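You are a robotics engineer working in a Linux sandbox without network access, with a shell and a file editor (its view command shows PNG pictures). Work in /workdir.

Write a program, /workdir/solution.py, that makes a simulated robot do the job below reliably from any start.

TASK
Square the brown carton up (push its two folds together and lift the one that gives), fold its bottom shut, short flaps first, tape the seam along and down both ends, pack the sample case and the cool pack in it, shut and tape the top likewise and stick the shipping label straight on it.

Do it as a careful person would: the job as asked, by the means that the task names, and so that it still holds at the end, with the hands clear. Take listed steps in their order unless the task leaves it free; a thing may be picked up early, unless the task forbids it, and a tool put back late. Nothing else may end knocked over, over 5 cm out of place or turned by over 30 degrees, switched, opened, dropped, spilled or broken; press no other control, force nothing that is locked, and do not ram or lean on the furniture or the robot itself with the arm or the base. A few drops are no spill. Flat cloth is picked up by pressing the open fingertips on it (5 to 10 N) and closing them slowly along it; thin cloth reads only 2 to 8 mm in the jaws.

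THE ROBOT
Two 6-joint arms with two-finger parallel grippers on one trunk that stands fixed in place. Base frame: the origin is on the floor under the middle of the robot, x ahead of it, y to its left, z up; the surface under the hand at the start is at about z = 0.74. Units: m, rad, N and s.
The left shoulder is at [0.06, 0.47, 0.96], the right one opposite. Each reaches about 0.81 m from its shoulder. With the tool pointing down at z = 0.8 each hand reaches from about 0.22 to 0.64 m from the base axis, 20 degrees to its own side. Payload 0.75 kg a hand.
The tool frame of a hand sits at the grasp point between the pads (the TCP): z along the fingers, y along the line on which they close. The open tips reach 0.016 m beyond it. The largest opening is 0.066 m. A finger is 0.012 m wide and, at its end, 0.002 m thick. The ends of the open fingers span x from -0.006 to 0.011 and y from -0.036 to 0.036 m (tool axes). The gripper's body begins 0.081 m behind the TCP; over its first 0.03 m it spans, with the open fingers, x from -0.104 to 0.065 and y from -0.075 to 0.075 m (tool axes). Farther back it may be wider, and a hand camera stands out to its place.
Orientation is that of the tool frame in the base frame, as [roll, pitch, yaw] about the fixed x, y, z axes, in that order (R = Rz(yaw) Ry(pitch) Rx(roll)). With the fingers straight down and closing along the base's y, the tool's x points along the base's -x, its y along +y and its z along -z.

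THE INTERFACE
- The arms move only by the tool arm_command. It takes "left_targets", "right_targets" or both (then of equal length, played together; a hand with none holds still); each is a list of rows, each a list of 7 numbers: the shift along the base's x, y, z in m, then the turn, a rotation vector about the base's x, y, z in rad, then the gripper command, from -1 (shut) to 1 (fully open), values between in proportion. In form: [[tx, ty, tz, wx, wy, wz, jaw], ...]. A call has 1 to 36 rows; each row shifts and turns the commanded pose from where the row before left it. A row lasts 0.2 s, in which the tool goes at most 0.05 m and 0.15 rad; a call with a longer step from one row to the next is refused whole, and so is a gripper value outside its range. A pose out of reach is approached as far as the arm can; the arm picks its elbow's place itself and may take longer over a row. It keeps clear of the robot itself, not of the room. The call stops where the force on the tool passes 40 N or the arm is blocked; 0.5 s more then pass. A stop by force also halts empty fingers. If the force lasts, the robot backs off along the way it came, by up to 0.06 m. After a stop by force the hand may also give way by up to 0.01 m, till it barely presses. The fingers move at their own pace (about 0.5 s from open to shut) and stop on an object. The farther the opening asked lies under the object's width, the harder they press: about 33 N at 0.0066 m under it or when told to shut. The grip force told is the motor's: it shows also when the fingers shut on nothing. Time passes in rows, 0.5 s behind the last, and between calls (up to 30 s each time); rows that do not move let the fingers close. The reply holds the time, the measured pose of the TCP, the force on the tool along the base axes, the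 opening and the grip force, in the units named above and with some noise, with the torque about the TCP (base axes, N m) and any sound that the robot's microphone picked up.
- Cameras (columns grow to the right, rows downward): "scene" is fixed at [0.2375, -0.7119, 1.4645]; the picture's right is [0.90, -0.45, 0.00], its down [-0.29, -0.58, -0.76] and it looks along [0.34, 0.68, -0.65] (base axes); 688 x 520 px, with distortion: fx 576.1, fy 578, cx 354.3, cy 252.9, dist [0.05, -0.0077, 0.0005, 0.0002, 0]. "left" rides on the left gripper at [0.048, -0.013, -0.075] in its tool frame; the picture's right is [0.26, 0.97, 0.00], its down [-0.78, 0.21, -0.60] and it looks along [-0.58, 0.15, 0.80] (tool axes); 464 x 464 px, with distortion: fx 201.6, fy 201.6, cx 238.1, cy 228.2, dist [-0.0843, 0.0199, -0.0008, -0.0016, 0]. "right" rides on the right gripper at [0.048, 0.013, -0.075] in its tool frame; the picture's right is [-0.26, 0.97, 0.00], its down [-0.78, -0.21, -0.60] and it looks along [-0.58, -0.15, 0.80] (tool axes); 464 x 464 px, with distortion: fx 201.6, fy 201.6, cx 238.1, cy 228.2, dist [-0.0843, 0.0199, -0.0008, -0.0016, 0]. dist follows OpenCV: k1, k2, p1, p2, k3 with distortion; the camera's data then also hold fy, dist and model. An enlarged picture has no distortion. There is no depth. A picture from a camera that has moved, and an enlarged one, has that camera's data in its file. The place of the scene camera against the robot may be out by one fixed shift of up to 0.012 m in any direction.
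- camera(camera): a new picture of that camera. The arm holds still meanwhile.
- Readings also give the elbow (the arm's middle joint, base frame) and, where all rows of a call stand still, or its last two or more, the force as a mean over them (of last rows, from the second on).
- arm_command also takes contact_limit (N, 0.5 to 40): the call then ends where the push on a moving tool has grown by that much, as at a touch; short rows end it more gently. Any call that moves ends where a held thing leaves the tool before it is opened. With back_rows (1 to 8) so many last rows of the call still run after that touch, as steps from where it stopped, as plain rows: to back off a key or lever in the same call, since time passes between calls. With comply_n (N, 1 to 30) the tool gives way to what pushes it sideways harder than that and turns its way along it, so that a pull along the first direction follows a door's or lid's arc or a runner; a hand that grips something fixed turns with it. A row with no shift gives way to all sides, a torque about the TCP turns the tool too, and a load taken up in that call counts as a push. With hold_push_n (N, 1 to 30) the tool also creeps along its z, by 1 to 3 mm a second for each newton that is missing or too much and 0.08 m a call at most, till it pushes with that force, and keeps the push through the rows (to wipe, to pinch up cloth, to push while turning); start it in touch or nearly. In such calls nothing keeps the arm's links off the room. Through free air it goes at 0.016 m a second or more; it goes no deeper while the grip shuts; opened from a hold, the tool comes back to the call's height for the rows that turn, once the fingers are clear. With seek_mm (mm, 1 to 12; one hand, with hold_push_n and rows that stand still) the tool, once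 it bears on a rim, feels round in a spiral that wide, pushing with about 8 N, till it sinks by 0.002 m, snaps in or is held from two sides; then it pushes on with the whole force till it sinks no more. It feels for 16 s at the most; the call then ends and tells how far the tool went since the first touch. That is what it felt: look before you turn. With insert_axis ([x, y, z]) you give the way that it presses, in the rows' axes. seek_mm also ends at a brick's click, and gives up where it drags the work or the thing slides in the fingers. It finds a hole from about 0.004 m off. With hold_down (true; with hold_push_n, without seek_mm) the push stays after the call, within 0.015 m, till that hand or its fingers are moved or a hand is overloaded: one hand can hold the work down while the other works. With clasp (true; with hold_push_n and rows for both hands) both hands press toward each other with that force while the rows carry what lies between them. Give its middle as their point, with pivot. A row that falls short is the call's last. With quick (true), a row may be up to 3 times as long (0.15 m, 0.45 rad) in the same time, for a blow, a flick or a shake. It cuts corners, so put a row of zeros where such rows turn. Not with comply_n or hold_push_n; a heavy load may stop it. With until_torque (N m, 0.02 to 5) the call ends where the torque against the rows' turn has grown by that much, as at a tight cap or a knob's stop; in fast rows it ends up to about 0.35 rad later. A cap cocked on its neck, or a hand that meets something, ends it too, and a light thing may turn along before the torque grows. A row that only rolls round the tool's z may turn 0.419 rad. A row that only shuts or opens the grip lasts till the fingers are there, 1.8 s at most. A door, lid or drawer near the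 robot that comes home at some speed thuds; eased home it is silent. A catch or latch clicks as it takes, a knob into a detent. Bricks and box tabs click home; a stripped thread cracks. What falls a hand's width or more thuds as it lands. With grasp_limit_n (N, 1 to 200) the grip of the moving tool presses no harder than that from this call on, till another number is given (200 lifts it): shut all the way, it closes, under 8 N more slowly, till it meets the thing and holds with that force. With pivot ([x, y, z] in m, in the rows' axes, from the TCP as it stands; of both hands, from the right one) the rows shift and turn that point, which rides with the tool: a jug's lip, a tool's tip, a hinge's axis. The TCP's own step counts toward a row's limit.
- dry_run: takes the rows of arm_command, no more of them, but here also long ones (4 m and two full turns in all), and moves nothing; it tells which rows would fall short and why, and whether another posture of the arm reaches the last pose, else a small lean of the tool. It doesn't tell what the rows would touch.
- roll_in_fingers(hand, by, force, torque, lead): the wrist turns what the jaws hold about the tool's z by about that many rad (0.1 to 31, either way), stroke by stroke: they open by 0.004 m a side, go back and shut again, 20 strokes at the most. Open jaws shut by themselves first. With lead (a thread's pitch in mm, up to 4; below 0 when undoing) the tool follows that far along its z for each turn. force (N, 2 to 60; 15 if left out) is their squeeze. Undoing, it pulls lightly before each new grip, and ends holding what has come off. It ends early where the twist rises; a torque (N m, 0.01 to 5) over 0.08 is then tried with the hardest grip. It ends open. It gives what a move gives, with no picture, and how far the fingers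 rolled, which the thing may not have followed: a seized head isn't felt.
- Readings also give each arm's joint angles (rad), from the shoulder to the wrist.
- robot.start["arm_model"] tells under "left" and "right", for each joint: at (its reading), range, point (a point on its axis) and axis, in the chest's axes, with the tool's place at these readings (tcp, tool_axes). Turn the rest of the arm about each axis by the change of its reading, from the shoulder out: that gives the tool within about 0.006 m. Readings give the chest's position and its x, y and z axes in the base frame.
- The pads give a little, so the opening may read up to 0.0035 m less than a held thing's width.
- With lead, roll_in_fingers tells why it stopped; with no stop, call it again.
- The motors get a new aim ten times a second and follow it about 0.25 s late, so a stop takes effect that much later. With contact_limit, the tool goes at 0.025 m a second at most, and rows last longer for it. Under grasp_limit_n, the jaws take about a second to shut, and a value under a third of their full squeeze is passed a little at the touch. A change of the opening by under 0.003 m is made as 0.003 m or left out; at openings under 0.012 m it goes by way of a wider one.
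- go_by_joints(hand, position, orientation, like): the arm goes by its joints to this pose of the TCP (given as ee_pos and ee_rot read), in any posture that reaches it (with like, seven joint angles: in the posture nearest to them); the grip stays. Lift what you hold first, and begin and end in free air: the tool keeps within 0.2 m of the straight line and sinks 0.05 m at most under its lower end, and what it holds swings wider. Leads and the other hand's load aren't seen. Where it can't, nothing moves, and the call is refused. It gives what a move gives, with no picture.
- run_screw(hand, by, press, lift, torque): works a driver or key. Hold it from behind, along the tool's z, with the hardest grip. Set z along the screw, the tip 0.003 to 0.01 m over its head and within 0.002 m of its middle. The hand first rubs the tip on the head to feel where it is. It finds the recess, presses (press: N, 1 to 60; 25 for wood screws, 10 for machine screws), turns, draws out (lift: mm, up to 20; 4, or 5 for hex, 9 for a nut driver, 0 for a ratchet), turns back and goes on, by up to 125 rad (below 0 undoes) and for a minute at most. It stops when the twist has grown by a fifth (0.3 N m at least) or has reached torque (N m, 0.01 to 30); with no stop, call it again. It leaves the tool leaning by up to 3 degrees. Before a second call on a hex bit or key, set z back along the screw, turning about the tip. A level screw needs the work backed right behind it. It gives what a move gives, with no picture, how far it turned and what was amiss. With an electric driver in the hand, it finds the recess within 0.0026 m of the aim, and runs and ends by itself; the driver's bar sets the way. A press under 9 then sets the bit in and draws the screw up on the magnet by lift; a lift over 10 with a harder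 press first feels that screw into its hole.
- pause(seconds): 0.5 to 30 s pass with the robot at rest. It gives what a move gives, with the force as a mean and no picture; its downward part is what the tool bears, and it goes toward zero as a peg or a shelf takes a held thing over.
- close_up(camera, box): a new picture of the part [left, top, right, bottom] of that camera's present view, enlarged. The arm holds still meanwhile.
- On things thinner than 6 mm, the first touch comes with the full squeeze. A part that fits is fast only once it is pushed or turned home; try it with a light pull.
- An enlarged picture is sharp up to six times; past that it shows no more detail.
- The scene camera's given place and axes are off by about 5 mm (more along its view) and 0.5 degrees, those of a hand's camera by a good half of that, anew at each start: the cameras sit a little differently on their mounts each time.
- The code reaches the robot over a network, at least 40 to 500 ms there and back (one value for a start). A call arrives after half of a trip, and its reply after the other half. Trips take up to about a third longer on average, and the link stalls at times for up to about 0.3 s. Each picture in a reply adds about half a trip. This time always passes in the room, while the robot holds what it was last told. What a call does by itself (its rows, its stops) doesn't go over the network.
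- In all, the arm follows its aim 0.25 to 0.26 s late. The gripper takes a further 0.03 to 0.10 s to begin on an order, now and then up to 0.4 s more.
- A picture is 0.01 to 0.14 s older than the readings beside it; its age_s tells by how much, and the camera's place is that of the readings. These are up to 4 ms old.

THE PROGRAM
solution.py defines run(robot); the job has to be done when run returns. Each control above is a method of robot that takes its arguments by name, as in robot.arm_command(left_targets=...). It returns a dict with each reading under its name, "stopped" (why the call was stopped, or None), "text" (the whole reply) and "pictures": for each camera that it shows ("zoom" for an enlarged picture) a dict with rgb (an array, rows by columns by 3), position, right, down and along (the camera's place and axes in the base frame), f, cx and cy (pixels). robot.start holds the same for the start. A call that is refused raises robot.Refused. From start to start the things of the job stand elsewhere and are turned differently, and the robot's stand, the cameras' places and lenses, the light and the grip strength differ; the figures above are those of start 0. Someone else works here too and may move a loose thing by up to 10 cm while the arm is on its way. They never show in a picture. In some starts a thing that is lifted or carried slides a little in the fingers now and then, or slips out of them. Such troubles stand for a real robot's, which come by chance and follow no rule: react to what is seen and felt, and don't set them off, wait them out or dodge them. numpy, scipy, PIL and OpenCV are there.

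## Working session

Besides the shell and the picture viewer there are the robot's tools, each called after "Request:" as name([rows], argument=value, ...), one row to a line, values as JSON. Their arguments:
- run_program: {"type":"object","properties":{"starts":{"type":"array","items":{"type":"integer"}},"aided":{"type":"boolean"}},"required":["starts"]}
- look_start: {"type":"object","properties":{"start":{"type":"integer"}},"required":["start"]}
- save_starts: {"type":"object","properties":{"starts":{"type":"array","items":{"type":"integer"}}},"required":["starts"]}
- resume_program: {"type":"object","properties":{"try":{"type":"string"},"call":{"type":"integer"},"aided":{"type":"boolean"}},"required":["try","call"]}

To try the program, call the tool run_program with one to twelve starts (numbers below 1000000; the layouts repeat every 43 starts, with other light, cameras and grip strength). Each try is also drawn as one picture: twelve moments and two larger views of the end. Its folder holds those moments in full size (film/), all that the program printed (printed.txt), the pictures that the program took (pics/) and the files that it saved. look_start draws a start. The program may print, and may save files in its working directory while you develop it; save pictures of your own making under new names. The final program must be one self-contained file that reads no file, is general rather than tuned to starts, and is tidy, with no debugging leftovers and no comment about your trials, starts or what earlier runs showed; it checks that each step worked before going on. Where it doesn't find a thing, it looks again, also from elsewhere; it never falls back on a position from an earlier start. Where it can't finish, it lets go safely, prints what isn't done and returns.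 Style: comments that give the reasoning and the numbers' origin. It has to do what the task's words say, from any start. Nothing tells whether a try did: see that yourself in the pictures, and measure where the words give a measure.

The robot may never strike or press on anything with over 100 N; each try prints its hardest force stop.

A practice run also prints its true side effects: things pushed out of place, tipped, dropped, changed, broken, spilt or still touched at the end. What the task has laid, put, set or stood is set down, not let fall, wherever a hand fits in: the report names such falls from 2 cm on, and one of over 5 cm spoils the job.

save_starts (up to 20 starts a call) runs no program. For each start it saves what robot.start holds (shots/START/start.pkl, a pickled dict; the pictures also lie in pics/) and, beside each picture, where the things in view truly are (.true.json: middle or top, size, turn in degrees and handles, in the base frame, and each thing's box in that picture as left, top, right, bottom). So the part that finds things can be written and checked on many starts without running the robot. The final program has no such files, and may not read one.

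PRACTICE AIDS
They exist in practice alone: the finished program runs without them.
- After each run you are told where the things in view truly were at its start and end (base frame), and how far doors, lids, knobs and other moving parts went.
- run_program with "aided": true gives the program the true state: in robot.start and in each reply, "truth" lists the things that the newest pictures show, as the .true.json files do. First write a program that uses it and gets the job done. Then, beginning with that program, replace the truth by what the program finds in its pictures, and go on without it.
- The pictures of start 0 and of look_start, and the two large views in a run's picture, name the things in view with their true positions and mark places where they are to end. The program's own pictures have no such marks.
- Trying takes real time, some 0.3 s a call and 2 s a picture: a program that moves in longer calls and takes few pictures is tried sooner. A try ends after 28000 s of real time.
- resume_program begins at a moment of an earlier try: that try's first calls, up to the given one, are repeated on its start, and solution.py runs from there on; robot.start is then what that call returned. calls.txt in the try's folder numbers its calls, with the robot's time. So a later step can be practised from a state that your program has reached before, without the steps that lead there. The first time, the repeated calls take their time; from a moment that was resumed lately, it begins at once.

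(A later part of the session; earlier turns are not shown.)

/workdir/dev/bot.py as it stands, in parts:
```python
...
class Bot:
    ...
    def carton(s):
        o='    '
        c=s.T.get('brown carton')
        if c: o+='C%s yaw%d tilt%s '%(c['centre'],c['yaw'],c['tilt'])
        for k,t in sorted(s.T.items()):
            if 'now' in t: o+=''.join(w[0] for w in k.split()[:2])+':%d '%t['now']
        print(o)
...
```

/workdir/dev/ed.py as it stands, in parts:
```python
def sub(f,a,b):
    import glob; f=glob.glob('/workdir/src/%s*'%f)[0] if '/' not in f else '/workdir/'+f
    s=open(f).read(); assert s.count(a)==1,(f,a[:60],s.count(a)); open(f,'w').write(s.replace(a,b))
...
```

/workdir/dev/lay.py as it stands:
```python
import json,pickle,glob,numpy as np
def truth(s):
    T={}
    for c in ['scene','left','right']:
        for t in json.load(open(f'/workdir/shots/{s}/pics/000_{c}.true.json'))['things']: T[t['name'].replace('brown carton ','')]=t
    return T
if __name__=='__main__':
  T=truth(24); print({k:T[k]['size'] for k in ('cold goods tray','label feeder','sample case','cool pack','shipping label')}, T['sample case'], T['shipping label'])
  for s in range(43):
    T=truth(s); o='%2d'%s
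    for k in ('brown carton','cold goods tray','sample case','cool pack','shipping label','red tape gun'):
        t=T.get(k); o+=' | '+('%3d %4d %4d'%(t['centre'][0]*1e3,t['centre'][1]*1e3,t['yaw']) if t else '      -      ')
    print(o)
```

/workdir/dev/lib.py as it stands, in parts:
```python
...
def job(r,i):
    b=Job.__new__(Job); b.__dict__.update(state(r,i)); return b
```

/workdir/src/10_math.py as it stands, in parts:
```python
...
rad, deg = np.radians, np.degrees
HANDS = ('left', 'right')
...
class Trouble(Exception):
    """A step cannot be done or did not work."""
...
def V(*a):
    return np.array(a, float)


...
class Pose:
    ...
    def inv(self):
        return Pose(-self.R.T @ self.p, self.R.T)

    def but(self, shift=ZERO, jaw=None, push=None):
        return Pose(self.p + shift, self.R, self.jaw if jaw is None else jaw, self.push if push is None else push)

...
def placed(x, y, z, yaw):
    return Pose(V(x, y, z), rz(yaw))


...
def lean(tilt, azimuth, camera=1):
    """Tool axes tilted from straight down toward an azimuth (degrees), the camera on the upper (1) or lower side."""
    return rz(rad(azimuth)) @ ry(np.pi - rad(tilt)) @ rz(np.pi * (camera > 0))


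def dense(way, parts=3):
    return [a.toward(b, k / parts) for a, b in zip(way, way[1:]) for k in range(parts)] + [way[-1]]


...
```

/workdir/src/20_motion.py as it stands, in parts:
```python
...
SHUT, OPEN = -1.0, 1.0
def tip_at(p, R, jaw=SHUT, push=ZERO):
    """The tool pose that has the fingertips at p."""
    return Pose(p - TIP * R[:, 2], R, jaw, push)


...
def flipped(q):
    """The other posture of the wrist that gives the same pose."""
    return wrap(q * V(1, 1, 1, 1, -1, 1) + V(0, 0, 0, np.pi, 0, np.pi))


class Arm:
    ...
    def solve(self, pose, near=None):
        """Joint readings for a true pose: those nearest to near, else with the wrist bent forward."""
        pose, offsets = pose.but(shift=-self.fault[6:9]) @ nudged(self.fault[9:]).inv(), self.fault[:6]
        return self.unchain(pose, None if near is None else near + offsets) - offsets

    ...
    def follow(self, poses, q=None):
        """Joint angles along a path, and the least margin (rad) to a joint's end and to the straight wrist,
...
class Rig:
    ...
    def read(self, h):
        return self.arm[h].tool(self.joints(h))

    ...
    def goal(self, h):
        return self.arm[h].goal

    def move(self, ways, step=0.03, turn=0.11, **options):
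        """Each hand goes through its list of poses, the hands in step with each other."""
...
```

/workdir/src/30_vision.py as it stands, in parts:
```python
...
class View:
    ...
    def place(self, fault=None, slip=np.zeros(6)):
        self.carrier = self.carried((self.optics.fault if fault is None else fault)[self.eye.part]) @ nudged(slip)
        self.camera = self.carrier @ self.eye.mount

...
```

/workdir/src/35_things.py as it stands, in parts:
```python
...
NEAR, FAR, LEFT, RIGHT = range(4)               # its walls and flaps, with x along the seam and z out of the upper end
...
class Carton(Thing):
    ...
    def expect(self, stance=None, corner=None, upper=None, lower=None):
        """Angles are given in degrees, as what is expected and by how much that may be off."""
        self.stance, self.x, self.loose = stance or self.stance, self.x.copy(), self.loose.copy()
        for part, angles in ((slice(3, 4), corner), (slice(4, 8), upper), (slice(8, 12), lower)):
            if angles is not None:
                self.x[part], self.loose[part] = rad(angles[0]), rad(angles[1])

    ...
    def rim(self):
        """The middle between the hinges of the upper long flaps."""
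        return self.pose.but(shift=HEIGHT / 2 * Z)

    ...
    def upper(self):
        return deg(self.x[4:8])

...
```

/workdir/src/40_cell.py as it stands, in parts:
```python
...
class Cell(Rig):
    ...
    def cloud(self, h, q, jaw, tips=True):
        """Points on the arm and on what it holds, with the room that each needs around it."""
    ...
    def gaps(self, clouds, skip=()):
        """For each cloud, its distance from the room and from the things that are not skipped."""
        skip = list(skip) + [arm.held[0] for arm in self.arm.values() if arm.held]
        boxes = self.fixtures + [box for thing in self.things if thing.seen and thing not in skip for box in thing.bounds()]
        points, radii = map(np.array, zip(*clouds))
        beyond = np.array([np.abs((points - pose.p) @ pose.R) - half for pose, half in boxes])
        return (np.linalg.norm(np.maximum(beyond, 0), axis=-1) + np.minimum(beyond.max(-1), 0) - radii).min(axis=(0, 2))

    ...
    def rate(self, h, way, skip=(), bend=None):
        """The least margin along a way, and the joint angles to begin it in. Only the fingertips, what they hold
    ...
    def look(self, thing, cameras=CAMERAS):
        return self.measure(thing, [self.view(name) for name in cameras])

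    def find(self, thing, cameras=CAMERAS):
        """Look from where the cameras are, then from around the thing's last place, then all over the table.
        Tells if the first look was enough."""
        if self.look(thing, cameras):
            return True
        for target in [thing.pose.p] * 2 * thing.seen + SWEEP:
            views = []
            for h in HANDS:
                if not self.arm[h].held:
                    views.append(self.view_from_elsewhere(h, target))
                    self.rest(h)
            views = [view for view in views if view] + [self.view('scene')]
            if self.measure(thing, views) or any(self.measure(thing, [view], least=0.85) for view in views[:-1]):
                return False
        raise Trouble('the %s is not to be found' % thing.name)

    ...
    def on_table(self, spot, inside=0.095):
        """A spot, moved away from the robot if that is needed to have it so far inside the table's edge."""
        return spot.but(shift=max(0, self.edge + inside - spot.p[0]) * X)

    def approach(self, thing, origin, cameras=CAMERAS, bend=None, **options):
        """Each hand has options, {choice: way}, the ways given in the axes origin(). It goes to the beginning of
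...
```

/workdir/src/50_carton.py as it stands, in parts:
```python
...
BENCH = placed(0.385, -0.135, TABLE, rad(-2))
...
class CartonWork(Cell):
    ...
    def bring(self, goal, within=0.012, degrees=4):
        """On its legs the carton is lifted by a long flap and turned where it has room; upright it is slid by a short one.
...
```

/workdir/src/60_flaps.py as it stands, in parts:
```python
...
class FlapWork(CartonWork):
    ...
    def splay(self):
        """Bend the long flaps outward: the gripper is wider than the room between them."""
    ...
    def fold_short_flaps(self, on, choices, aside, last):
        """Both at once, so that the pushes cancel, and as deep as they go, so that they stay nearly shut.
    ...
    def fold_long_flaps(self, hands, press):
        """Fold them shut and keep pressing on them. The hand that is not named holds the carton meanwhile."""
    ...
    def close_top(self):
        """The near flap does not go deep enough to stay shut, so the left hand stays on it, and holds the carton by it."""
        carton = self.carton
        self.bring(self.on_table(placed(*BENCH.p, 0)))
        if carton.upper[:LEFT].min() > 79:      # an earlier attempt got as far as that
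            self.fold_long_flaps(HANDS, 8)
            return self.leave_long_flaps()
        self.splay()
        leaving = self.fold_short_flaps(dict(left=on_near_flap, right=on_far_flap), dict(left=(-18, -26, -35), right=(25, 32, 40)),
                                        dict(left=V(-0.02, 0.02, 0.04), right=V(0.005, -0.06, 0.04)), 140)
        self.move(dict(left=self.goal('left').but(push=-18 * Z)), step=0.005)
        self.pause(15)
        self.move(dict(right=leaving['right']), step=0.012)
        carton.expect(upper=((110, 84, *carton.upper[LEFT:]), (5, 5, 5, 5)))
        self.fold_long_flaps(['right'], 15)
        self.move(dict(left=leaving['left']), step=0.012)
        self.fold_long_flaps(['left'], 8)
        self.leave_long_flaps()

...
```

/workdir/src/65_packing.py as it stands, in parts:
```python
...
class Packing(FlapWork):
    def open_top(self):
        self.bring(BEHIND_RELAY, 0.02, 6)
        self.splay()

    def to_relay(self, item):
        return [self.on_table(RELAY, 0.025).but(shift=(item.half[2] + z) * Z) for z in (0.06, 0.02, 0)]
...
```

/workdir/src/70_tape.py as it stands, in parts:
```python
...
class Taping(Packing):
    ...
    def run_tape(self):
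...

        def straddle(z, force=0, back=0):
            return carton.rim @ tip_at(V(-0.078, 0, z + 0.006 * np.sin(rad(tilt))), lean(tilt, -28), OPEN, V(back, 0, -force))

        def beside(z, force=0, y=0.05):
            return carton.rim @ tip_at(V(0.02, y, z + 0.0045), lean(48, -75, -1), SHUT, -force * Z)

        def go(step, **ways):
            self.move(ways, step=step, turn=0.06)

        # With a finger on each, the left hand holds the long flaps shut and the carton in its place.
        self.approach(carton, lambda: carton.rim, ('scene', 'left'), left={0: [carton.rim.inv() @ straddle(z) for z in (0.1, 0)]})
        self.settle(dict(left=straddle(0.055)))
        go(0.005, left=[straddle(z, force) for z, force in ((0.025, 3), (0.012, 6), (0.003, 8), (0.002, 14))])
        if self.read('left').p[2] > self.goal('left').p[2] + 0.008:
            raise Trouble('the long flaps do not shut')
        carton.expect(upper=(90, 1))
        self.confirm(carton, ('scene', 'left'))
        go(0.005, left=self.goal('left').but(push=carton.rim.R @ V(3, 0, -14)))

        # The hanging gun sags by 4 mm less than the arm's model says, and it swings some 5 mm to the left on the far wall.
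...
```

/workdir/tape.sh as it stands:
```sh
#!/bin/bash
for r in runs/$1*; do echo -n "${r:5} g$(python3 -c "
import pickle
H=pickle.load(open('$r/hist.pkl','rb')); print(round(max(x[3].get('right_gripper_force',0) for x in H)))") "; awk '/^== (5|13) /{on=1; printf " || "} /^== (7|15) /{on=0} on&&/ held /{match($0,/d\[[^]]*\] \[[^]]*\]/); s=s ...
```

View /workdir/pics/s.png

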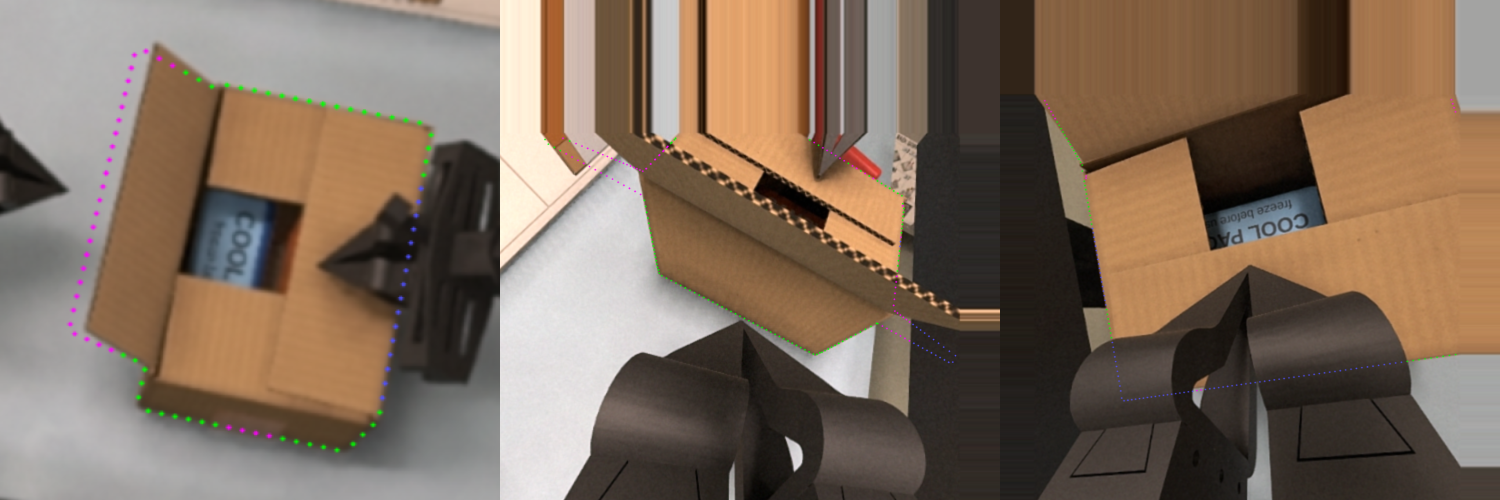

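```bash
cd /workdir && cat src/20_motion.py
```

```text
# ---------------------------------------------------------------- the arms

# Link lengths as robot.start['arm_model'] gives them; with all joints at zero the arm points straight up.
UPPER, ELBOW_OFFSET, FOREARM, HAND = 0.3, 0.0595, 0.3, 0.1998
# The elbow is kept from stretching, as the joints' friction then reads as a force that stops the arm.
Q_LOW = V(-3.05, -1.81, 0.8, -3.05, -1.83, -3.05)
Q_HIGH = V(3.05, 1.22, 3.10, 3.05, 2.19, 3.05)
# How far each joint trails its aim, measured as command less reading: by friction (rad), by the arm's own
# weight (rad per m of lever) and under a load (rad per N m). The shoulder's friction grows with what it bears.
FRICTION = V(0.002, 0.001, 0.0085, 0.0045, 0.0045, 0.0035)
LOAD_FRICTION = V(0, 0.72, 0, 0, 0, 0)
SAG = V(0, 0.036, 0.029, 0.08, 0.06, 0)
GIVE = V(0.015, 0.0042, 0.0042, 0.025, 0.008, 0.08)
TIP = 0.016
SHUT, OPEN = -1.0, 1.0


def tip_at(p, R, jaw=SHUT, push=ZERO):
    """The tool pose that has the fingertips at p."""
    return Pose(p - TIP * R[:, 2], R, jaw, push)


def leading_corner(R, normal):
    """The corner of the fingertips that meets a surface first. They reach 9 mm toward the camera."""
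    return min((x * R[:, 0] for x in (-0.0012, 0.0088)), key=lambda corner: corner @ normal)


def touching(p, normal, R, jaw=SHUT, push=ZERO):
    """The tool pose that has the fingertips over p, their leading corner on a surface through p."""
    return tip_at(p - normal * (leading_corner(R, normal) @ normal), R, jaw, push)


def flipped(q):
    """The other posture of the wrist that gives the same pose."""
    return wrap(q * V(1, 1, 1, 1, -1, 1) + V(0, 0, 0, np.pi, 0, np.pi))


class Arm:
    """Kinematics of one arm, and what it was last told."""

    def __init__(self, name):
        self.name = name
        self.side = 1 if name == 'left' else -1
        self.shoulder = V(0.06, 0.47 * self.side, 0.96)
        self.sign = V(-self.side, 1, 1, -self.side, 1, -self.side)
        self.goal = self.command = self.q = None
        self.drag = np.zeros(6)        # the way each joint last turned, -1 to 1
        self.load = (0.0, ZERO)        # weight held, and where in tool axes
        self.held = None               # the thing held, and the tool's pose in its axes
        self.point = TIP * Z           # what the hand pushes with, in tool axes
        self.fault = np.zeros(15)      # what the readings miss: joint offsets, a shift of the arm, a nudge of the tool

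    def tool(self, q, fault=None):
        """Where the tool truly is at these joint readings."""
        fault = self.fault if fault is None else fault
        return (self.chain(q + fault[:6])[0] @ nudged(fault[9:])).but(shift=fault[6:9])

    def chain(self, q):
        """The tool's pose as it is read, with a point and the axis of each joint."""
        a = q * self.sign
        R0 = rz(a[0])
        R2 = R0 @ ry(a[1] + a[2])
        R3 = R2 @ rz(a[3])
        R = R3 @ ry(a[4]) @ rz(a[5])
        elbow = self.shoulder + R0 @ ry(a[1]) @ V(ELBOW_OFFSET, 0, UPPER)
        wrist = elbow + FOREARM * R2[:, 2]
        points = V(self.shoulder, self.shoulder, elbow, wrist, wrist, wrist)
        axes = V(Z, R0[:, 1], R0[:, 1], R2[:, 2], R3[:, 1], R[:, 2]) * self.sign[:, None]
        return Pose(wrist + HAND * R[:, 2], R), points, axes

    def solve(self, pose, near=None):
        """Joint readings for a true pose: those nearest to near, else with the wrist bent forward."""
        pose, offsets = pose.but(shift=-self.fault[6:9]) @ nudged(self.fault[9:]).inv(), self.fault[:6]
        return self.unchain(pose, None if near is None else near + offsets) - offsets

    def unchain(self, pose, near):
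        d = pose.p - HAND * pose.R[:, 2] - self.shoulder
        upper, offset = np.hypot(UPPER, ELBOW_OFFSET), np.arctan2(ELBOW_OFFSET, UPPER)
        bend = np.arccos(np.clip((d @ d - upper ** 2 - FOREARM ** 2) / (2 * upper * FOREARM), -1, 1))
        lean = np.arctan2(np.hypot(d[0], d[1]), d[2]) - np.arctan2(FOREARM * np.sin(bend), upper + FOREARM * np.cos(bend))
        waist = np.arctan2(d[1], d[0])
        M = (rz(waist) @ ry(lean + bend)).T @ pose.R
        q = self.sign * V(waist, lean - offset, bend + offset, np.arctan2(M[1, 2], M[0, 2]),
                          np.arccos(np.clip(M[2, 2], -1, 1)), np.arctan2(M[2, 1], -M[2, 0]))
        if near is None:
            return q
        both = [near + wrap(c - near) for c in (q, flipped(q))]
        return min(both, key=lambda c: norm(c - near))

    def follow(self, poses, q=None):
        """Joint angles along a path, and the least margin (rad) to a joint's end and to the straight wrist,
        where the forearm would have to spin."""
        qs = []
        for pose in poses:
            q = self.solve(pose, q)
            qs.append(q)
        qs = np.array(qs)
        return qs, min((qs - Q_LOW).min(), (Q_HIGH - qs).min(), np.abs(qs[:, 4]).min() - 0.15)

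    def bend(self, q, push):
        """How far the soft joints give way under the arm's weight, its load and a push."""
        pose, points, axes = self.chain(q)

        def torque(at, force):
            return (np.cross(at - points, force) * axes).sum(1)

        weight, where = self.load
        return (SAG * torque(points[4] + 0.08 * pose.R[:, 2], Z)
                + GIVE * (torque(pose @ self.point, push) + torque(pose @ where, weight * Z)))

    def stiffness(self):
        """Force per shift at the point that the hand pushes with."""
        _, points, axes = self.chain(self.q)
        J = np.cross(axes, self.goal @ self.point - points).T
        return np.linalg.inv(J * GIVE @ J.T)

    def aim(self, q, drag, push):
        """The pose to command so that the joints come to rest at q while the hand pushes as asked."""
        bend = self.bend(q, push)
        return self.chain(q + bend + (FRICTION + LOAD_FRICTION * np.abs(bend)) * drag)[0]


class Rig:
    """Moves the hands through true, absolute poses."""

    def __init__(self, robot):
        self.robot, self.reply = robot, robot.start
        self.arm = {h: Arm(h) for h in HANDS}
        for h, arm in self.arm.items():
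            arm.q = self.joints(h)
            arm.command = arm.goal = self.raw(h).but(jaw=OPEN)

    def call(self, name, **args):
        try:
            reply = getattr(self.robot, name)(**args)
        except self.robot.Refused as refusal:
            raise Trouble('%s was refused: %s' % (name, refusal)) from None
        if 'left_ee_pos' in reply:
            self.reply = reply
        return reply

    def raw(self, h):
        return Pose(self.reply[h + '_ee_pos'], Rotation.from_euler('xyz', self.reply[h + '_ee_rot']).as_matrix())

    def read(self, h):
        return self.arm[h].tool(self.joints(h))

    def joints(self, h):
        return np.delete(self.reply[h + '_joint angles'], 2)

    def twist(self, h):
        return V(*self.reply[h + '_wrist_torque']) @ self.raw(h).R[:, 2]

    def width(self, h):
        return self.reply[h + '_grip_width']

    def heard(self, sound):
        return bool(re.search('heard:.*' + sound, self.reply['text']))

    def goal(self, h):
        return self.arm[h].goal

    def move(self, ways, step=0.03, turn=0.11, **options):
        """Each hand goes through its list of poses, the hands in step with each other."""
        ways = {h: [w] if isinstance(w, Pose) else list(w) for h, w in ways.items()}
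        paths = {h: [self.goal(h)] for h in ways}
        for i in range(max(map(len, ways.values()))):
            legs = {}
            for h, way in ways.items():
                a, b = paths[h][-1], way[min(i, len(way) - 1)]
                legs[h] = a, b if b.jaw is not None else b.but(jaw=a.jaw)
            rows = max(max(norm(b.p - a.p) / step, norm(rotvec(b.R @ a.R.T)) / turn, norm(b.push - a.push) / 3)
                       for a, b in legs.values())
            rows = max(1, int(np.ceil(rows - 1e-6)))
            for h, (a, b) in legs.items():
                paths[h] += [a.toward(b, k / rows) for k in range(1, rows + 1)]
        plans = {h: self.plan(self.arm[h], path[1:]) for h, path in paths.items()}
        done, count = 0, len(next(iter(paths.values()))) - 1
        while done < count:
            reply = self.call('arm_command', **options,
                              **{h + '_targets': [s[0] for s in plan[done + 1:done + 37]] for h, plan in plans.items()})
            why = reply['stopped'] or ' '.join(line for line in reply['text'].split('\n') if 'out of reach' in line)
            row = re.search(r'row (\d+)', why)
            done = min(count, done + (int(row[1]) if row else 36))
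            for h, plan in plans.items():
                arm = self.arm[h]
                _, arm.command, arm.goal, arm.q, arm.drag = plan[done]
            if 'measured one' in why:
                # Both commands have been reset to where the hands were, and the arms have sagged from there.
                for arm in self.arm.values():
                    arm.drag = -np.sign(arm.bend(arm.q, ZERO))
                self.trim(*HANDS)
            elif reply['stopped']:
                self.trim(*plans)
            # Card that slides off a fingertip counts as a held thing lost, too.
            if 'left the tool' in why and not any(self.arm[h].held for h in ways):
                return self.move({h: path[done:] for h, path in paths.items()}, step, turn, **options)
            # A row that falls short ends the call, but a near miss does no harm.
            shortfalls = re.findall(r'short by ([\d.]+) m and ([\d.]+) rad', why)
            if reply['stopped'] or any(float(m) > 0.012 or float(a) > 0.1 for m, a in shortfalls):
                raise Trouble(why)

    @staticmethod
    def plan(arm, path):
        q, drag, command = arm.q, arm.drag, arm.command
        plan = [(None, command, arm.goal, q, drag)]
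        for pose in path:
            before, q = q, arm.solve(pose, q)
            drag = np.clip(drag + (q - before) / 0.004, -1, 1)
            aim = arm.aim(q, drag, pose.push)
            shift, turn = aim.p - command.p, rotvec(aim.R @ command.R.T)
            shift *= min(1, 0.0499 / (norm(shift) + 1e-9))
            turn *= min(1, 0.1499 / (norm(turn) + 1e-9))
            command = Pose(command.p + shift, rot(turn) @ command.R)
            plan.append(([*map(float, shift), *map(float, turn), float(pose.jaw)], command, pose, q, drag))
        return plan

    def trim(self, *hands):
        """Take the hand as being just where it was meant to be. Rows are relative, so the moves that follow
        make up for whatever it was off by."""
        for h in hands:
            arm = self.arm[h]
            arm.goal = self.read(h).but(jaw=arm.goal.jaw, push=ZERO)
            arm.q = arm.solve(arm.goal, self.joints(h))
            arm.command = arm.aim(arm.q, arm.drag, ZERO)

    def settle(self, targets, within=0.0015, **options):
        """Move through free air, and correct what the readings show to be left over."""
        self.move(targets, **options)
        ends = {h: w if isinstance(w, Pose) else w[-1] for h, w in targets.items()}
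        for _ in range(2):
            off = {h: end for h, end in ends.items() if norm(self.read(h).p - end.p) > within}
            if not off:
                break
            self.trim(*off)
            self.move(off)

    def bear(self, ways, most, jam=0.022):
        """Follow paths against a load that is not well known: after each leg the hands push harder or less hard,
        by what they lag, up to most newtons on top of what was planned. Gives up where a hand lags as if jammed."""
        extra = {h: ZERO for h in ways}
        for legs in zip(*ways.values()):
            self.move({h: leg.but(push=leg.push + extra[h]) for h, leg in zip(ways, legs)}, step=0.008)
            for h, leg in zip(ways, legs):
                arm = self.arm[h]
                lag = leg @ arm.point - self.read(h) @ arm.point
                if norm(lag) > jam:
                    raise Trouble('the %s hand is held up' % h)
                extra[h] = extra[h] + 0.6 * arm.stiffness() @ lag
                extra[h] *= min(1, most / (norm(extra[h]) + 1e-9))

    def ease(self, h, pose):
        """Go where the way should be free, in legs so short that running into something presses only lightly."""
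        start = self.goal(h)
        self.bear({h: dense([start, pose], int(norm(pose.p - start.p) / 0.012) + 1)[1:]}, 0, jam=0.008)
        self.settle({h: pose})

    def feel(self, poses):
        """Come down on what lies within a centimetre of where each pose expects it, and tell how much higher it lies.
        The force is too uncertain to show a light touch, but the fingertips no longer follow."""
        heights, sinking = {h: np.inf for h in poses}, list(poses)
        for z in np.arange(0.006, -0.015, -0.0025):
            self.move({h: poses[h].but(shift=z * Z) for h in sinking}, step=0.004)
            before, heights = heights, {h: (self.read(h) @ (TIP * Z) - poses[h] @ (TIP * Z))[2] for h in poses}
            sinking = [h for h in sinking if before[h] - heights[h] > 0.0005 or heights[h] < z + 0.001]
            if not sinking:
                return heights
        raise Trouble('the %s hand does not come down on anything' % sinking[0])

    def swing(self, h, qs, jaw):
        """Go through free air by a close series of joint angles. Rows cannot take the wrist through its straight
        position, so the robot's own joint move is used for that stretch."""
        arm, way = self.arm[h], []
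        for q in qs:
            if abs(q[4]) < 0.2 and q is not qs[-1]:
                continue
            if q[4] * (way[-1] if way else arm.q)[4] > 0:
                way.append(q)
                continue
            if way:
                self.move({h: [arm.tool(w).but(jaw=jaw) for w in way]}, step=0.048, turn=0.145)
            raw, way = arm.chain(q)[0], []
            self.call('go_by_joints', hand=h, position=raw.p.tolist(), like=np.insert(q, 2, 0).tolist(),
                      orientation=Rotation.from_matrix(raw.R).as_euler('xyz').tolist())
            arm.q, arm.command, arm.goal, arm.drag = q, raw, arm.tool(q).but(jaw=arm.goal.jaw), np.zeros(6)
        self.move({h: [arm.tool(w).but(jaw=jaw) for w in way or [arm.q]]}, step=0.048, turn=0.145)

    def grip(self, h, jaw, most=200):
        """A row that only moves the fingers lasts until they are there."""
        self.move({h: self.goal(h).but(jaw=jaw)}, grasp_limit_n=most)

    def pause(self, seconds):
        self.call('pause', seconds=seconds)
```

```bash
cd /workdir && cat > /tmp/a.py <<'E'
exec(open('/workdir/dev/lib.py').read())
for r in ('095_start1100','095_start1101','095_start1107'):
  for i in (5,13):
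    b=job(r,i); c=b.carton
    tilt = 48 if c.stance == 'legs' else 42
    def straddle(z, az=-28, tilt=tilt, x=-0.078): return c.rim @ tip_at(V(x, 0, z + 0.006 * np.sin(rad(tilt))), lean(tilt, az), OPEN)
    way=[straddle(.1),straddle(0)]
    arm=b.arm['left']; first=arm.solve(way[0])
    print(r,i,c.x[:3].round(3),arm.shoulder,b.rate('left',way,[c])[0])
    for q in (first,flipped(first)):
        qs,m=arm.follow(dense(way),q); print('  ',round(m,2),qs[0].round(2),qs[-1].round(2), b.gaps([b.cloud('left',w,OPEN,tips=False) for w in qs],[c]).min().round(3))
E
python3 /tmp/a.py
```

```text
095_start1100 5 [ 0.39 -0.14 -0.03] [0.06 0.47 0.96] -0.009952870278228776
   -0.01 [ 1.35  0.72  0.79 -0.68  1.13 -2.1 ] [ 1.35  0.77  1.04 -0.81  0.91 -1.86] 0.081
   -0.01 [ 1.35  0.72  0.79  2.46 -1.05  1.04] [ 1.35  0.77  1.04  2.33 -0.83  1.28] 0.081
095_start1100 13 [ 0.39 -0.15 -0.02] [0.06 0.47 0.96] -0.11780996794156473
   -0.12 [ 1.33  0.88  0.68 -0.59  1.14 -2.13] [ 1.33  0.96  0.87 -0.69  0.93 -1.94] 0.024
   -0.12 [ 1.33  0.88  0.68  2.55 -1.06  1.02] [ 1.33  0.96  0.87  2.45 -0.84  1.2 ] 0.024
095_start1101 5 [ 0.39 -0.13 -0.03] [0.06 0.47 0.96] 0.08041831024953061
   0.08 [ 1.36  0.67  0.88 -0.68  1.08 -2.13] [ 1.36  0.73  1.11 -0.82  0.87 -1.89] 0.081
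   0.08 [ 1.36  0.67  0.88  2.46 -1.03  1.01] [ 1.36  0.73  1.11  2.32 -0.81  1.25] 0.081
095_start1101 13 [ 0.39 -0.15 -0.06] [0.06 0.47 0.96] 0.07166895543128782
   0.07 [ 1.35  0.78  0.87 -0.6   1.04 -2.15] [ 1.35  0.88  1.02 -0.72  0.84 -1.96] 0.024
   0.07 [ 1.35  0.78  0.87  2.55 -0.98  0.99] [ 1.35  0.88  1.02  2.43 -0.78  1.18] 0.024
095_start1107 5 [ 0.39 -0.14 -0.04] [0.06 0.47 0.96] 0.03936927444450278
   0.04 [ 1.36  0.7   0.84 -0.69  1.09 -2.21] [ 1.36  0.75  1.08 -0.83  0.88 -1.97] 0.081
   0.04 [ 1.36  0.7   0.84  2.45 -1.07  0.93] [ 1.36  0.75  1.08  2.31 -0.85  1.18] 0.081
095_start1107 13 [ 0.39 -0.14 -0.07] [0.06 0.47 0.96] 0.11359795234361414
   0.11 [ 1.35  0.76  0.91 -0.62  1.01 -2.22] [ 1.35  0.86  1.06 -0.74  0.81 -2.02] 0.024
   0.11 [ 1.35  0.76  0.91  2.52 -0.98  0.93] [ 1.35  0.86  1.06  2.4  -0.78  1.12] 0.024
```

```bash
cd /workdir && cat > /tmp/e.py <<'E'
exec(open('/workdir/dev/ed.py').read())
sub('70',"""        def straddle(z, force=0, back=0):
            return carton.rim @ tip_at(V(-0.078, 0, z + 0.006 * np.sin(rad(tilt))), lean(tilt, -28), OPEN, V(back, 0, -force))
""","""        def over_seam(azimuth, z, force=0):
            return tip_at(V(-0.078, 0, z + 0.006 * np.sin(rad(tilt))), lean(tilt, azimuth), OPEN, -force * Z)

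        def straddle(z, force=0):
            return carton.rim @ over_seam(azimuth, z, force)
""")
sub('70',"""        # With a finger on each, the left hand holds the long flaps shut and the carton in its place.
        self.approach(carton, lambda: carton.rim, ('scene', 'left'), left={0: [carton.rim.inv() @ straddle(z) for z in (0.1, 0)]})
""","""        # With a finger on each, the left hand holds the long flaps shut and the carton in its place. It points
        # along the seam as nearly as the arm's length allows.
        ways = {a: [over_seam(a, 0.1).but(shift=0.03 * Y), over_seam(a, 0.055), over_seam(a, 0)] for a in (-28, -32, -36, -40)}
        azimuth = max(ways, key=lambda a: min(self.rate('left', [carton.rim @ pose for pose in ways[a]], [carton])[0], 0.03))
        self.approach(carton, lambda: carton.rim, ('scene', 'left'), left={azimuth: ways[azimuth]})
""")
sub('60',"""        self.bring(self.on_table(placed(*BENCH.p, 0)))
""","""        # The folding nudges it a centimetre to the right.
        self.bring(self.on_table(placed(*BENCH.p + 0.008 * Y, 0)))
""")
sub('60',"""        carton.expect(upper=((110, 84, *carton.upper[LEFT:]), (5, 5, 5, 5)))
        self.fold_long_flaps(['right'], 15)
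        self.move(dict(left=leaving['left']), step=0.012)
""","""        # While it is there, the left hand may bend the left flap out farther.
        carton.expect(upper=((110, 84, splayed[0] - 8, splayed[1]), (5, 5, 15, 5)))
        self.fold_long_flaps(['right'], 15)
        self.move(dict(left=leaving['left']), step=0.012)
        carton.expect(upper=((90, 90, splayed[0], 90), (2, 2, 10, 2)))
""")
sub('60',"""        self.splay()
        leaving = self.fold_short_flaps(dict(left=on_near_flap""","""        self.splay()
        splayed = carton.upper[LEFT:]
        leaving = self.fold_short_flaps(dict(left=on_near_flap""")
sub('40',"""        if self.look(thing, cameras):
            return True
        for target""","""        if self.look(thing, cameras):
            return True
        if any(self.goal(h).push.any() for h in HANDS):      # that hand must not wander off to look
            raise Trouble('the %s does not look as it should' % thing.name)
        for target""")
E
python3 /tmp/e.py; cat src/65_packing.py src/75_label.py src/90_run.py; sed -n 175,230p src/35_things.py
```

```text
# ---------------------------------------------------------------- packing

# The left hand cannot reach into the carton and the right one not the tray, so things change hands on the table here.
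RELAY = placed(0.275, -0.11, TABLE, -SQUARE)
BEHIND_RELAY = placed(0.47, -0.135, TABLE, 0)
FLOOR = HEIGHT - 0.0065         # below the rim
ITEM_SLIP = (0.006, 0.0005, 0.006, 0.01, 0.15, 0.01)


def takes(grasp):
    """The ways down to an item, either way round."""
    return {turn: [take.but(shift=0.08 * Z), take] for turn in (0, np.pi) for take in [placed(0, 0, 0, turn) @ grasp.but(jaw=OPEN)]}


class Packing(FlapWork):

    def open_top(self):
        self.bring(BEHIND_RELAY, 0.02, 6)
        self.splay()

    def to_relay(self, item):
        return [self.on_table(RELAY, 0.025).but(shift=(item.half[2] + z) * Z) for z in (0.06, 0.02, 0)]

    def pick(self, h, item, grasps, way):
        """Take an item by one of the grasps that can then take it along the way."""
        options = {(k, turn): (take, [pose @ grasp for pose in way]) for k, grasp in enumerate(grasps) for turn, take in takes(grasp).items()}
        k, turn = self.fetch(h, item, options)
        take = takes(grasps[k])[turn][1]
        self.settle({h: item.pose @ take.but(shift=0.04 * Z)})
        self.confirm(item, (h, 'scene'))
        take = item.pose @ take
        self.ease(h, take)
        self.grip(h, SHUT, 20)
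        self.check_grip(h, item)
        self.hold(h, item, grasps[k].but(jaw=SHUT))
        self.move({h: take.but(shift=0.035 * Z, jaw=SHUT)}, step=0.015)

    def put(self, h, way, opening=0.066):
        """Set down what the hand holds, along a way given as poses of the item."""
        item, grasp = self.arm[h].held
        self.travel(h, way[0] @ grasp, self.rate(h, [pose @ grasp for pose in way], [self.carton])[1])
        self.measure_held(h, ITEM_SLIP)
        grasp = self.arm[h].held[1]
        self.settle({h: [pose @ grasp for pose in way[:-1]]}, step=0.015)
        self.bear({h: [pose @ grasp for pose in dense(way[-2:])[1:]]}, 2, jam=0.012)
        self.check_grip(h, item)
        self.release(h, opening)
        item.put(way[-1])
        item.x[3] = way[-1].p[2] - item.half[2]
        self.move({h: [pose @ grasp.but(jaw=jaw_for(opening)) for pose in way[-2::-1]]}, step=0.02)

    def put_items_down(self):
        for h, arm in self.arm.items():
            if arm.held and isinstance(arm.held[0], Item):
                self.put(h, self.to_relay(arm.held[0]))

    def packed(self, item):
        return np.abs(self.carton.rim.inv() @ item.pose.p)[:2].max() < 0.06

    def stow(self, item, x, y, roll):
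        """The fingers are thick, so the hand leans away from the wall that the item goes next to."""
        carton, grasp = self.carton, Pose((item.half[2] - 0.002) * Z, lean(0, 0, -1))
        self.put_items_down()
        self.rest(*HANDS)
        self.find(item)
        if not self.packed(item):
            self.bring(self.on_table(BEHIND_RELAY, 0.22), 0.015, 8)
            room = max(self.rate('right', [item.pose @ pose for pose in take], [item])[0] for take in takes(grasp).values())
            if room < 0.12 and norm(item.pose.p - self.to_relay(item)[-1].p) > 0.02:
                slanted = [Pose((item.half[2] - 0.008) * Z, lean(tilt, 0, side)) for side in (-1, 1) for tilt in (25, 35, 45)]
                self.pick('left', item, slanted, self.to_relay(item))
                self.put('left', self.to_relay(item))
                self.rest('left')
            self.find(carton)
            low = item.half[2] + item.half[1] * abs(np.sin(rad(roll))) - FLOOR
            way = [carton.rim @ Pose(V(x, y, low + z), rx(rad(roll)))
                   for y, z, roll in ((-0.02, 0.18, max(12, roll)), (y, 0.045, roll), (y, 0, roll))]
            self.pick('right', item, [grasp], way)
            self.put('right', way, 0.06)
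            item.x[3] = carton.rim.p[2] - FLOOR
            if not self.look(item, ('right',)) or not self.packed(item):
                raise Trouble('the %s is not seen in the carton' % item.name)
        self.things.remove(item)


# ---------------------------------------------------------------- the label

LABEL_CORNER = V(-0.049, 0.038, 0)
# Lengthwise on the left long flap, as the leaflet shows it, in the axes of the rim.
LABEL_PLACE = placed(0, 0.02, BOARD / 2, 0)
PEELING = ((-0.005, 0.012), (-0.015, 0.03), (-0.03, 0.07), (-0.04, 0.11))
# The far end droops and lands first; drawing back as the hand sinks lays the rest without a buckle.
LAYING = ((0.013, 0.1), (0.013, 0.055), (0.012, 0.036), (0.005, 0.025), (0.001, 0.014))
# How it hangs from its corner, from where it would be if it were stiff.
DROOP = Pose(V(-0.006, 0.001, -0.015), rz(rad(2.7)) @ ry(rad(16)) @ rx(rad(14)))


def label_pinch(pitch, azimuth):
    """The left fingers above and below the label's near left corner, which overhangs the feeder."""
    return Pose(LABEL_CORNER, lean(90 - pitch, azimuth) @ rz(SQUARE), SHUT)


def peeling(pitch, azimuth):
    """The way to the label's corner and up with it, in its axes."""
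    pinch = label_pinch(pitch, azimuth).but(jaw=jaw_for(0.03))
    back = pinch.but(shift=-0.04 * pinch.R[:, 2])
    return [back.but(shift=0.06 * Z), back, pinch] + [pinch.but(shift=V(x, 0, z), jaw=SHUT) for x, z in PEELING]


def dab(x, z, force=0):
    return LABEL_PLACE @ tip_at(V(x, 0, z + 0.002), lean(30, 90), SHUT, -force * Z)


class Labelling(Taping):
    peeled_by = None        # the left hand's way, while it holds the label
    label_laid = label_pressed = False

    def see_label(self, expected, spread, views):
        """Where the label is, if it shows near its expected pose; spread is in its own axes."""
        fit = Fit(lambda d: self.label.shape_at(expected @ nudged(d)), np.zeros(6), spread, views)
        return expected @ nudged(fit.x) if fit.share > Label.least_share and fit.met > 20 else None

    def laying(self, grasp):
        return [self.carton.rim @ LABEL_PLACE @ grasp.but(shift=V(x, 0, z)) for x, z in LAYING]

    def peel_label(self):
        label = self.label
        pitch, azimuth = self.fetch('left', label, {(p, a): (peeling(p, a), self.laying(label_pinch(4, a)))
                                                    for a in (-75, -60, -45, -30) for p in (10, 16, 22)})
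        self.settle(dict(left=label.pose @ peeling(pitch, azimuth)[1]))
        self.confirm(label, ('scene', 'left'))
        self.peeled_by = [label.pose @ pose for pose in peeling(pitch, azimuth)]
        self.settle(dict(left=self.peeled_by[2]), step=0.01)
        self.grip('left', SHUT, 20)
        self.hold('left', Label(label.name), label_pinch(4, azimuth), 0, point=LABEL_CORNER)
        self.move(dict(left=self.peeled_by[3:]), step=0.006)

    def put_label_back(self):
        held = self.arm['left'].held
        if held and isinstance(held[0], Label):
            way = self.peeled_by[::-1]
            self.travel('left', way[0])
            self.move(dict(left=way[:-2]), step=0.006)
            self.release('left', 0.03)
            self.move(dict(left=way[-2:]), step=0.01)

    def lay_label(self):
        """The right hand pins the label's far end before the left one lets go."""
        carton, (_, grasp) = self.carton, self.arm['left'].held
        way = self.laying(grasp)
        self.travel('left', way[0], self.rate('left', way, [carton])[1])
        self.confirm(carton, ('scene', 'right'))
        self.settle(dict(left=self.laying(grasp)[1]))
        views, hanging = [self.view(name) for name in ('scene', 'right')], self.read('left') @ grasp.inv() @ DROOP
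        seen = self.see_label(hanging, [0.008] * 3 + [0.15, 0.15, 0.2], views)
        if seen:        # it may have turned about the pinch
            grasp = Pose(grasp.p, rz(hanging.yaw - seen.yaw) @ grasp.R, SHUT)
            self.settle(dict(left=self.laying(grasp)[1]))
        elif self.see_label(self.label.pose, [0.005] * 3 + [0.02] * 3, views):
            self.release('left', 0.03)
            raise Trouble('the label has not come off its feeder')
        self.move(dict(left=self.laying(grasp)[2:]), step=0.004)
        way = [carton.rim @ pose for pose in (dab(0.045, 0.06), dab(0.045, 0))]
        self.travel('right', way[0], self.rate('right', way, [carton])[1])
        self.settle(dict(right=way[1].but(shift=0.015 * Z)))
        self.move(dict(right=[way[1], way[1].but(push=-6 * Z)]), step=0.005)
        self.release('left', 0.012)
        self.label_laid, pose = True, self.goal('left')
        self.move(dict(left=[pose.but(shift=-0.05 * pose.R[:, 2]), pose.but(shift=0.05 * Z - 0.1 * pose.R[:, 2])]), step=0.008)
        self.move(dict(right=[way[1], way[0]]), step=0.008)

    def press_label(self):
        """Stroking would drag the carton along, so the label is dabbed down strip by strip."""
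        carton = self.carton
        self.approach(carton, lambda: carton.rim, right={0: [dab(0.045, 0.06), dab(0.045, 0), dab(-0.05, 0)]})
        self.settle(dict(right=carton.rim @ dab(0.03, 0.012)))
        way = [dab(x, z, force) for x in np.linspace(0.03, -0.05, 6) for z, force in ((0.008, 0), (0, 0), (0, 6), (0, 0), (0.008, 0))]
        self.move(dict(right=[carton.rim @ pose for pose in way + [dab(-0.05, 0.08)]]), step=0.008)
        self.label_pressed = True

    def check_label(self):
        self.rest(*HANDS)
        self.find(self.carton)
        place, spread = self.carton.rim @ LABEL_PLACE, (0.015, 0.015, 0.001, 0.01, 0.01, 0.2)
        seen = self.see_label(place, spread, [self.view(name) for name in CAMERAS])
        for h in HANDS:
            if not seen:
                view = self.view_from_elsewhere(h, place.p, 0.25)
                seen = view and self.see_label(place, spread, [view])
                self.rest(h)
        if not seen or abs(wrap(seen.yaw - place.yaw)) > rad(6):
            raise Trouble('the label is not seen lying straight on the carton')

    def label_carton(self):
        if not self.label_laid:
            self.find(self.carton)
            if not self.arm['left'].held:
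                self.peel_label()
            self.lay_label()
        if not self.label_pressed:
            self.press_label()
        self.check_label()
def run(robot):
    cv2.setNumThreads(1)
    job, undone = Job(robot), []
    steps = job.steps()
    for k, (what, step) in enumerate(steps):
        if not job.attempt(what, step):
            undone.append(what)
            # The work can go on with the gun out of its place, as long as it is out of the hand.
            if step != job.return_gun or job.arm['right'].held:
                job.give_up()
                undone += [what for what, _ in steps[k + 1:]]
                break
    print('Not done: %s.' % '; '.join(undone) if undone else 'The carton is packed, taped and labelled.')
            yield middle, V(length / 2, BOARD / 2, half), V(along, out, Z)
            for end, a in zip((Z, -Z), angles):
                way, face = end * np.cos(a) - out * np.sin(a), out * np.cos(a) + end * np.sin(a)
                yield middle + end * half + way * FLAP / 2, V(length / 2 - SLIT, BOARD / 2, FLAP / 2), V(along, face, way)

    def shape(self, x):
        K = self.frame(x)
        return [('card', K @ block(*panel)) for panel in self.panels(x)]

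    def bounds(self):
        corners = np.vstack([block(*panel) for panel in self.panels(self.x)])
        low, high = corners.min(0), corners.max(0)
        return [(self.pose @ Pose((low + high) / 2, np.eye(3)), (high - low) / 2)]
```

```bash
cd /workdir && ./tape.sh 095 | cut -c1-200; for r in runs/095_*; do echo $r $(awk '/^==/{s=$2} s==2' $r/log.txt | grep "saw carton" | tail -1 | grep -oE '\[[0-9]+ -?[0-9]+ -?[0-9]+ -?[0-9]+ -?[0-9]+\]'); grep -h LABEL $r/log.txt | cut -c1-110; done
```

```text
095_start1090 g25  || -4/1/0 0/0/0 0/0/0 W4.9,tw18 -8/5/-1 0/0/1 0/0/1 W5.0,tw-18 -5/3/12 -1/2/-12  || -5/2/0 0/0/0 0/0/0 W5.1,tw20 -9/5/-1 -6/0/1 1/0/0 W5.5,tw-21 -6/2/9 -1/3/-10 
095_start1094 g26  || -3/1/1 -2/0/0 0/0/0 W4.9,tw18 -8/5/-1 0/0/1 0/0/0 W5.0,tw-18 -5/2/10 -2/2/-10  || X X X X 
095_start1100 g34  || -1/1/0 -2/0/0 -1/0/0 W5.0,tw9 -3/1/-1 0/0/1 0/0/1 W5.0,tw-10 -2/2/8 -1/0/-8  || -3/0/0 X -1/0/0 -2/1/0 -1/0/1 X -3/1/0 -2/0/0 -9/1/0 X -1/0/0 -1/1/0 -4/1/1 X -1/0/0 -1/1/0 
095_start1101 g31  || -7/1/0 1/0/0 -1/0/0 W5.1,tw10 -3/2/-2 0/0/1 0/0/1 W5.6,tw-14 -2/2/9 -3/1/-6  || X -4/1/0 -2/1/0 0/0/0 W5.3,tw14 -5/4/-2 0/0/1 0/0/0 W4.9,tw-10 -2/-1/9 -2/0/-4 
095_start1102 g31  || -5/1/0 -1/0/0 0/0/0 W5.0,tw14 -6/3/-1 1/0/1 1/0/0 W5.5,tw-14 -3/3/10 -1/2/-11  || -6/2/0 0/0/0 0/0/0 W4.9,tw12 -6/2/-1 1/0/1 1/0/0 W5.5,tw-14 -4/4/11 0/1/-11 
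095_start1105 g34  || -7/1/0 0/0/0 0/0/0 W4.8,tw10 -3/2/-1 0/0/1 0/0/0 W5.1,tw-14 -2/4/8 0/2/-9  || -8/1/0 1/0/0 0/0/0 W5.1,tw12 -4/2/-1 0/0/1 1/0/0 W5.0,tw-10 -3/4/7 0/1/-7 
095_start1107 g34  || -7/2/-1 -1/-1/0 0/0/0 W5.0,tw9 -3/1/-2 2/0/1 1/0/0 W5.0,tw-9 -1/1/6 -3/1/-6  || -4/2/0 -1/0/0 0/0/0 W5.1,tw8 -3/2/-2 1/0/1 1/0/0 W4.9,tw-6 -1/0/4 -3/2/-4 
095_start1108 g31  || -6/2/0 0/0/0 0/0/0 W5.0,tw15 -5/2/-1 -1/0/1 0/0/0 W5.0,tw-14 -3/2/6 0/1/-6  || -6/0/0 0/0/0 0/0/0 W5.4,tw14 -6/4/-1 -1/0/1 0/0/1 W4.7,tw-12 -3/2/10 1/1/-10 
095_start1111 g31  || -6/2/0 -4/3/0 0/0/0 W4.9,tw10 -4/1/-1 0/0/1 0/0/0 W5.0,tw-12 -2/0/9 -1/0/-7  || -5/1/0 0/0/0 0/0/0 W5.1,tw12 -4/3/-1 0/0/1 0/0/0 W5.3,tw-12 -2/1/10 -1/1/-11 
runs/095_start1090 [99 0 -1 0 1]
  [751] LABEL 0.84/98 [4 1 2] [ 1.6 -2.1  1.3] dyaw 0.8
  [777] LABEL 0.75/118 [4 3 0] [-0.  -0.   0.5] dyaw 0.5
runs/095_start1094 [98 0 1 0 0]
runs/095_start1100 [98 1 0 1 -1]
runs/095_start1101 [91 2 1 0 1]
  [787] LABEL 0.78/76 [0 0 0] [ 1.2 -1.4  0.2] dyaw -0.2
  [815] LABEL 0.67/96 [-2 1 0] [-0. -0. -1.] dyaw -1.0
runs/095_start1102 [98 3 2 1 -1]
  [761] LABEL 0.80/87 [3 1 3] [ 1.1 -1.5  0.7] dyaw 0.3
  [789] LABEL 0.73/111 [0 1 0] [-0.1 -0.  -0.8] dyaw -0.8
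runs/095_start1105 [98 1 0 0 -1]
  [748] LABEL 0.81/87 [1 2 3] [ 0.8 -1.2  2.3] dyaw 2.0
  [774] LABEL 0.72/112 [-2 1 0] [-0.  -0.  -0.3] dyaw -0.3
runs/095_start1107 [85 -1 1 0 1]
  [750] LABEL 0.79/79 [-2 4 3] [ 1.  -2.   0.6] dyaw 0.1
  [779] LABEL 0.73/113 [1 8 0] [-0.  -0.   1.1] dyaw 1.1
runs/095_start1108 [93 1 1 0 1]
  [806] LABEL 0.84/92 [4 1 2] [ 2.  -1.7  1.4] dyaw 0.9
  [832] LABEL 0.70/106 [0 0 0] [-0.  -0.  -0.8] dyaw -0.8
runs/095_start1111 [92 -1 2 0 1]
  [747] LABEL 0.83/90 [2 -1 4] [ 1.2 -0.6  1.5] dyaw 1.3
  [774] LABEL 0.73/117 [-4 0 0] [-0.1  0.  -4.2] dyaw -4.2
```

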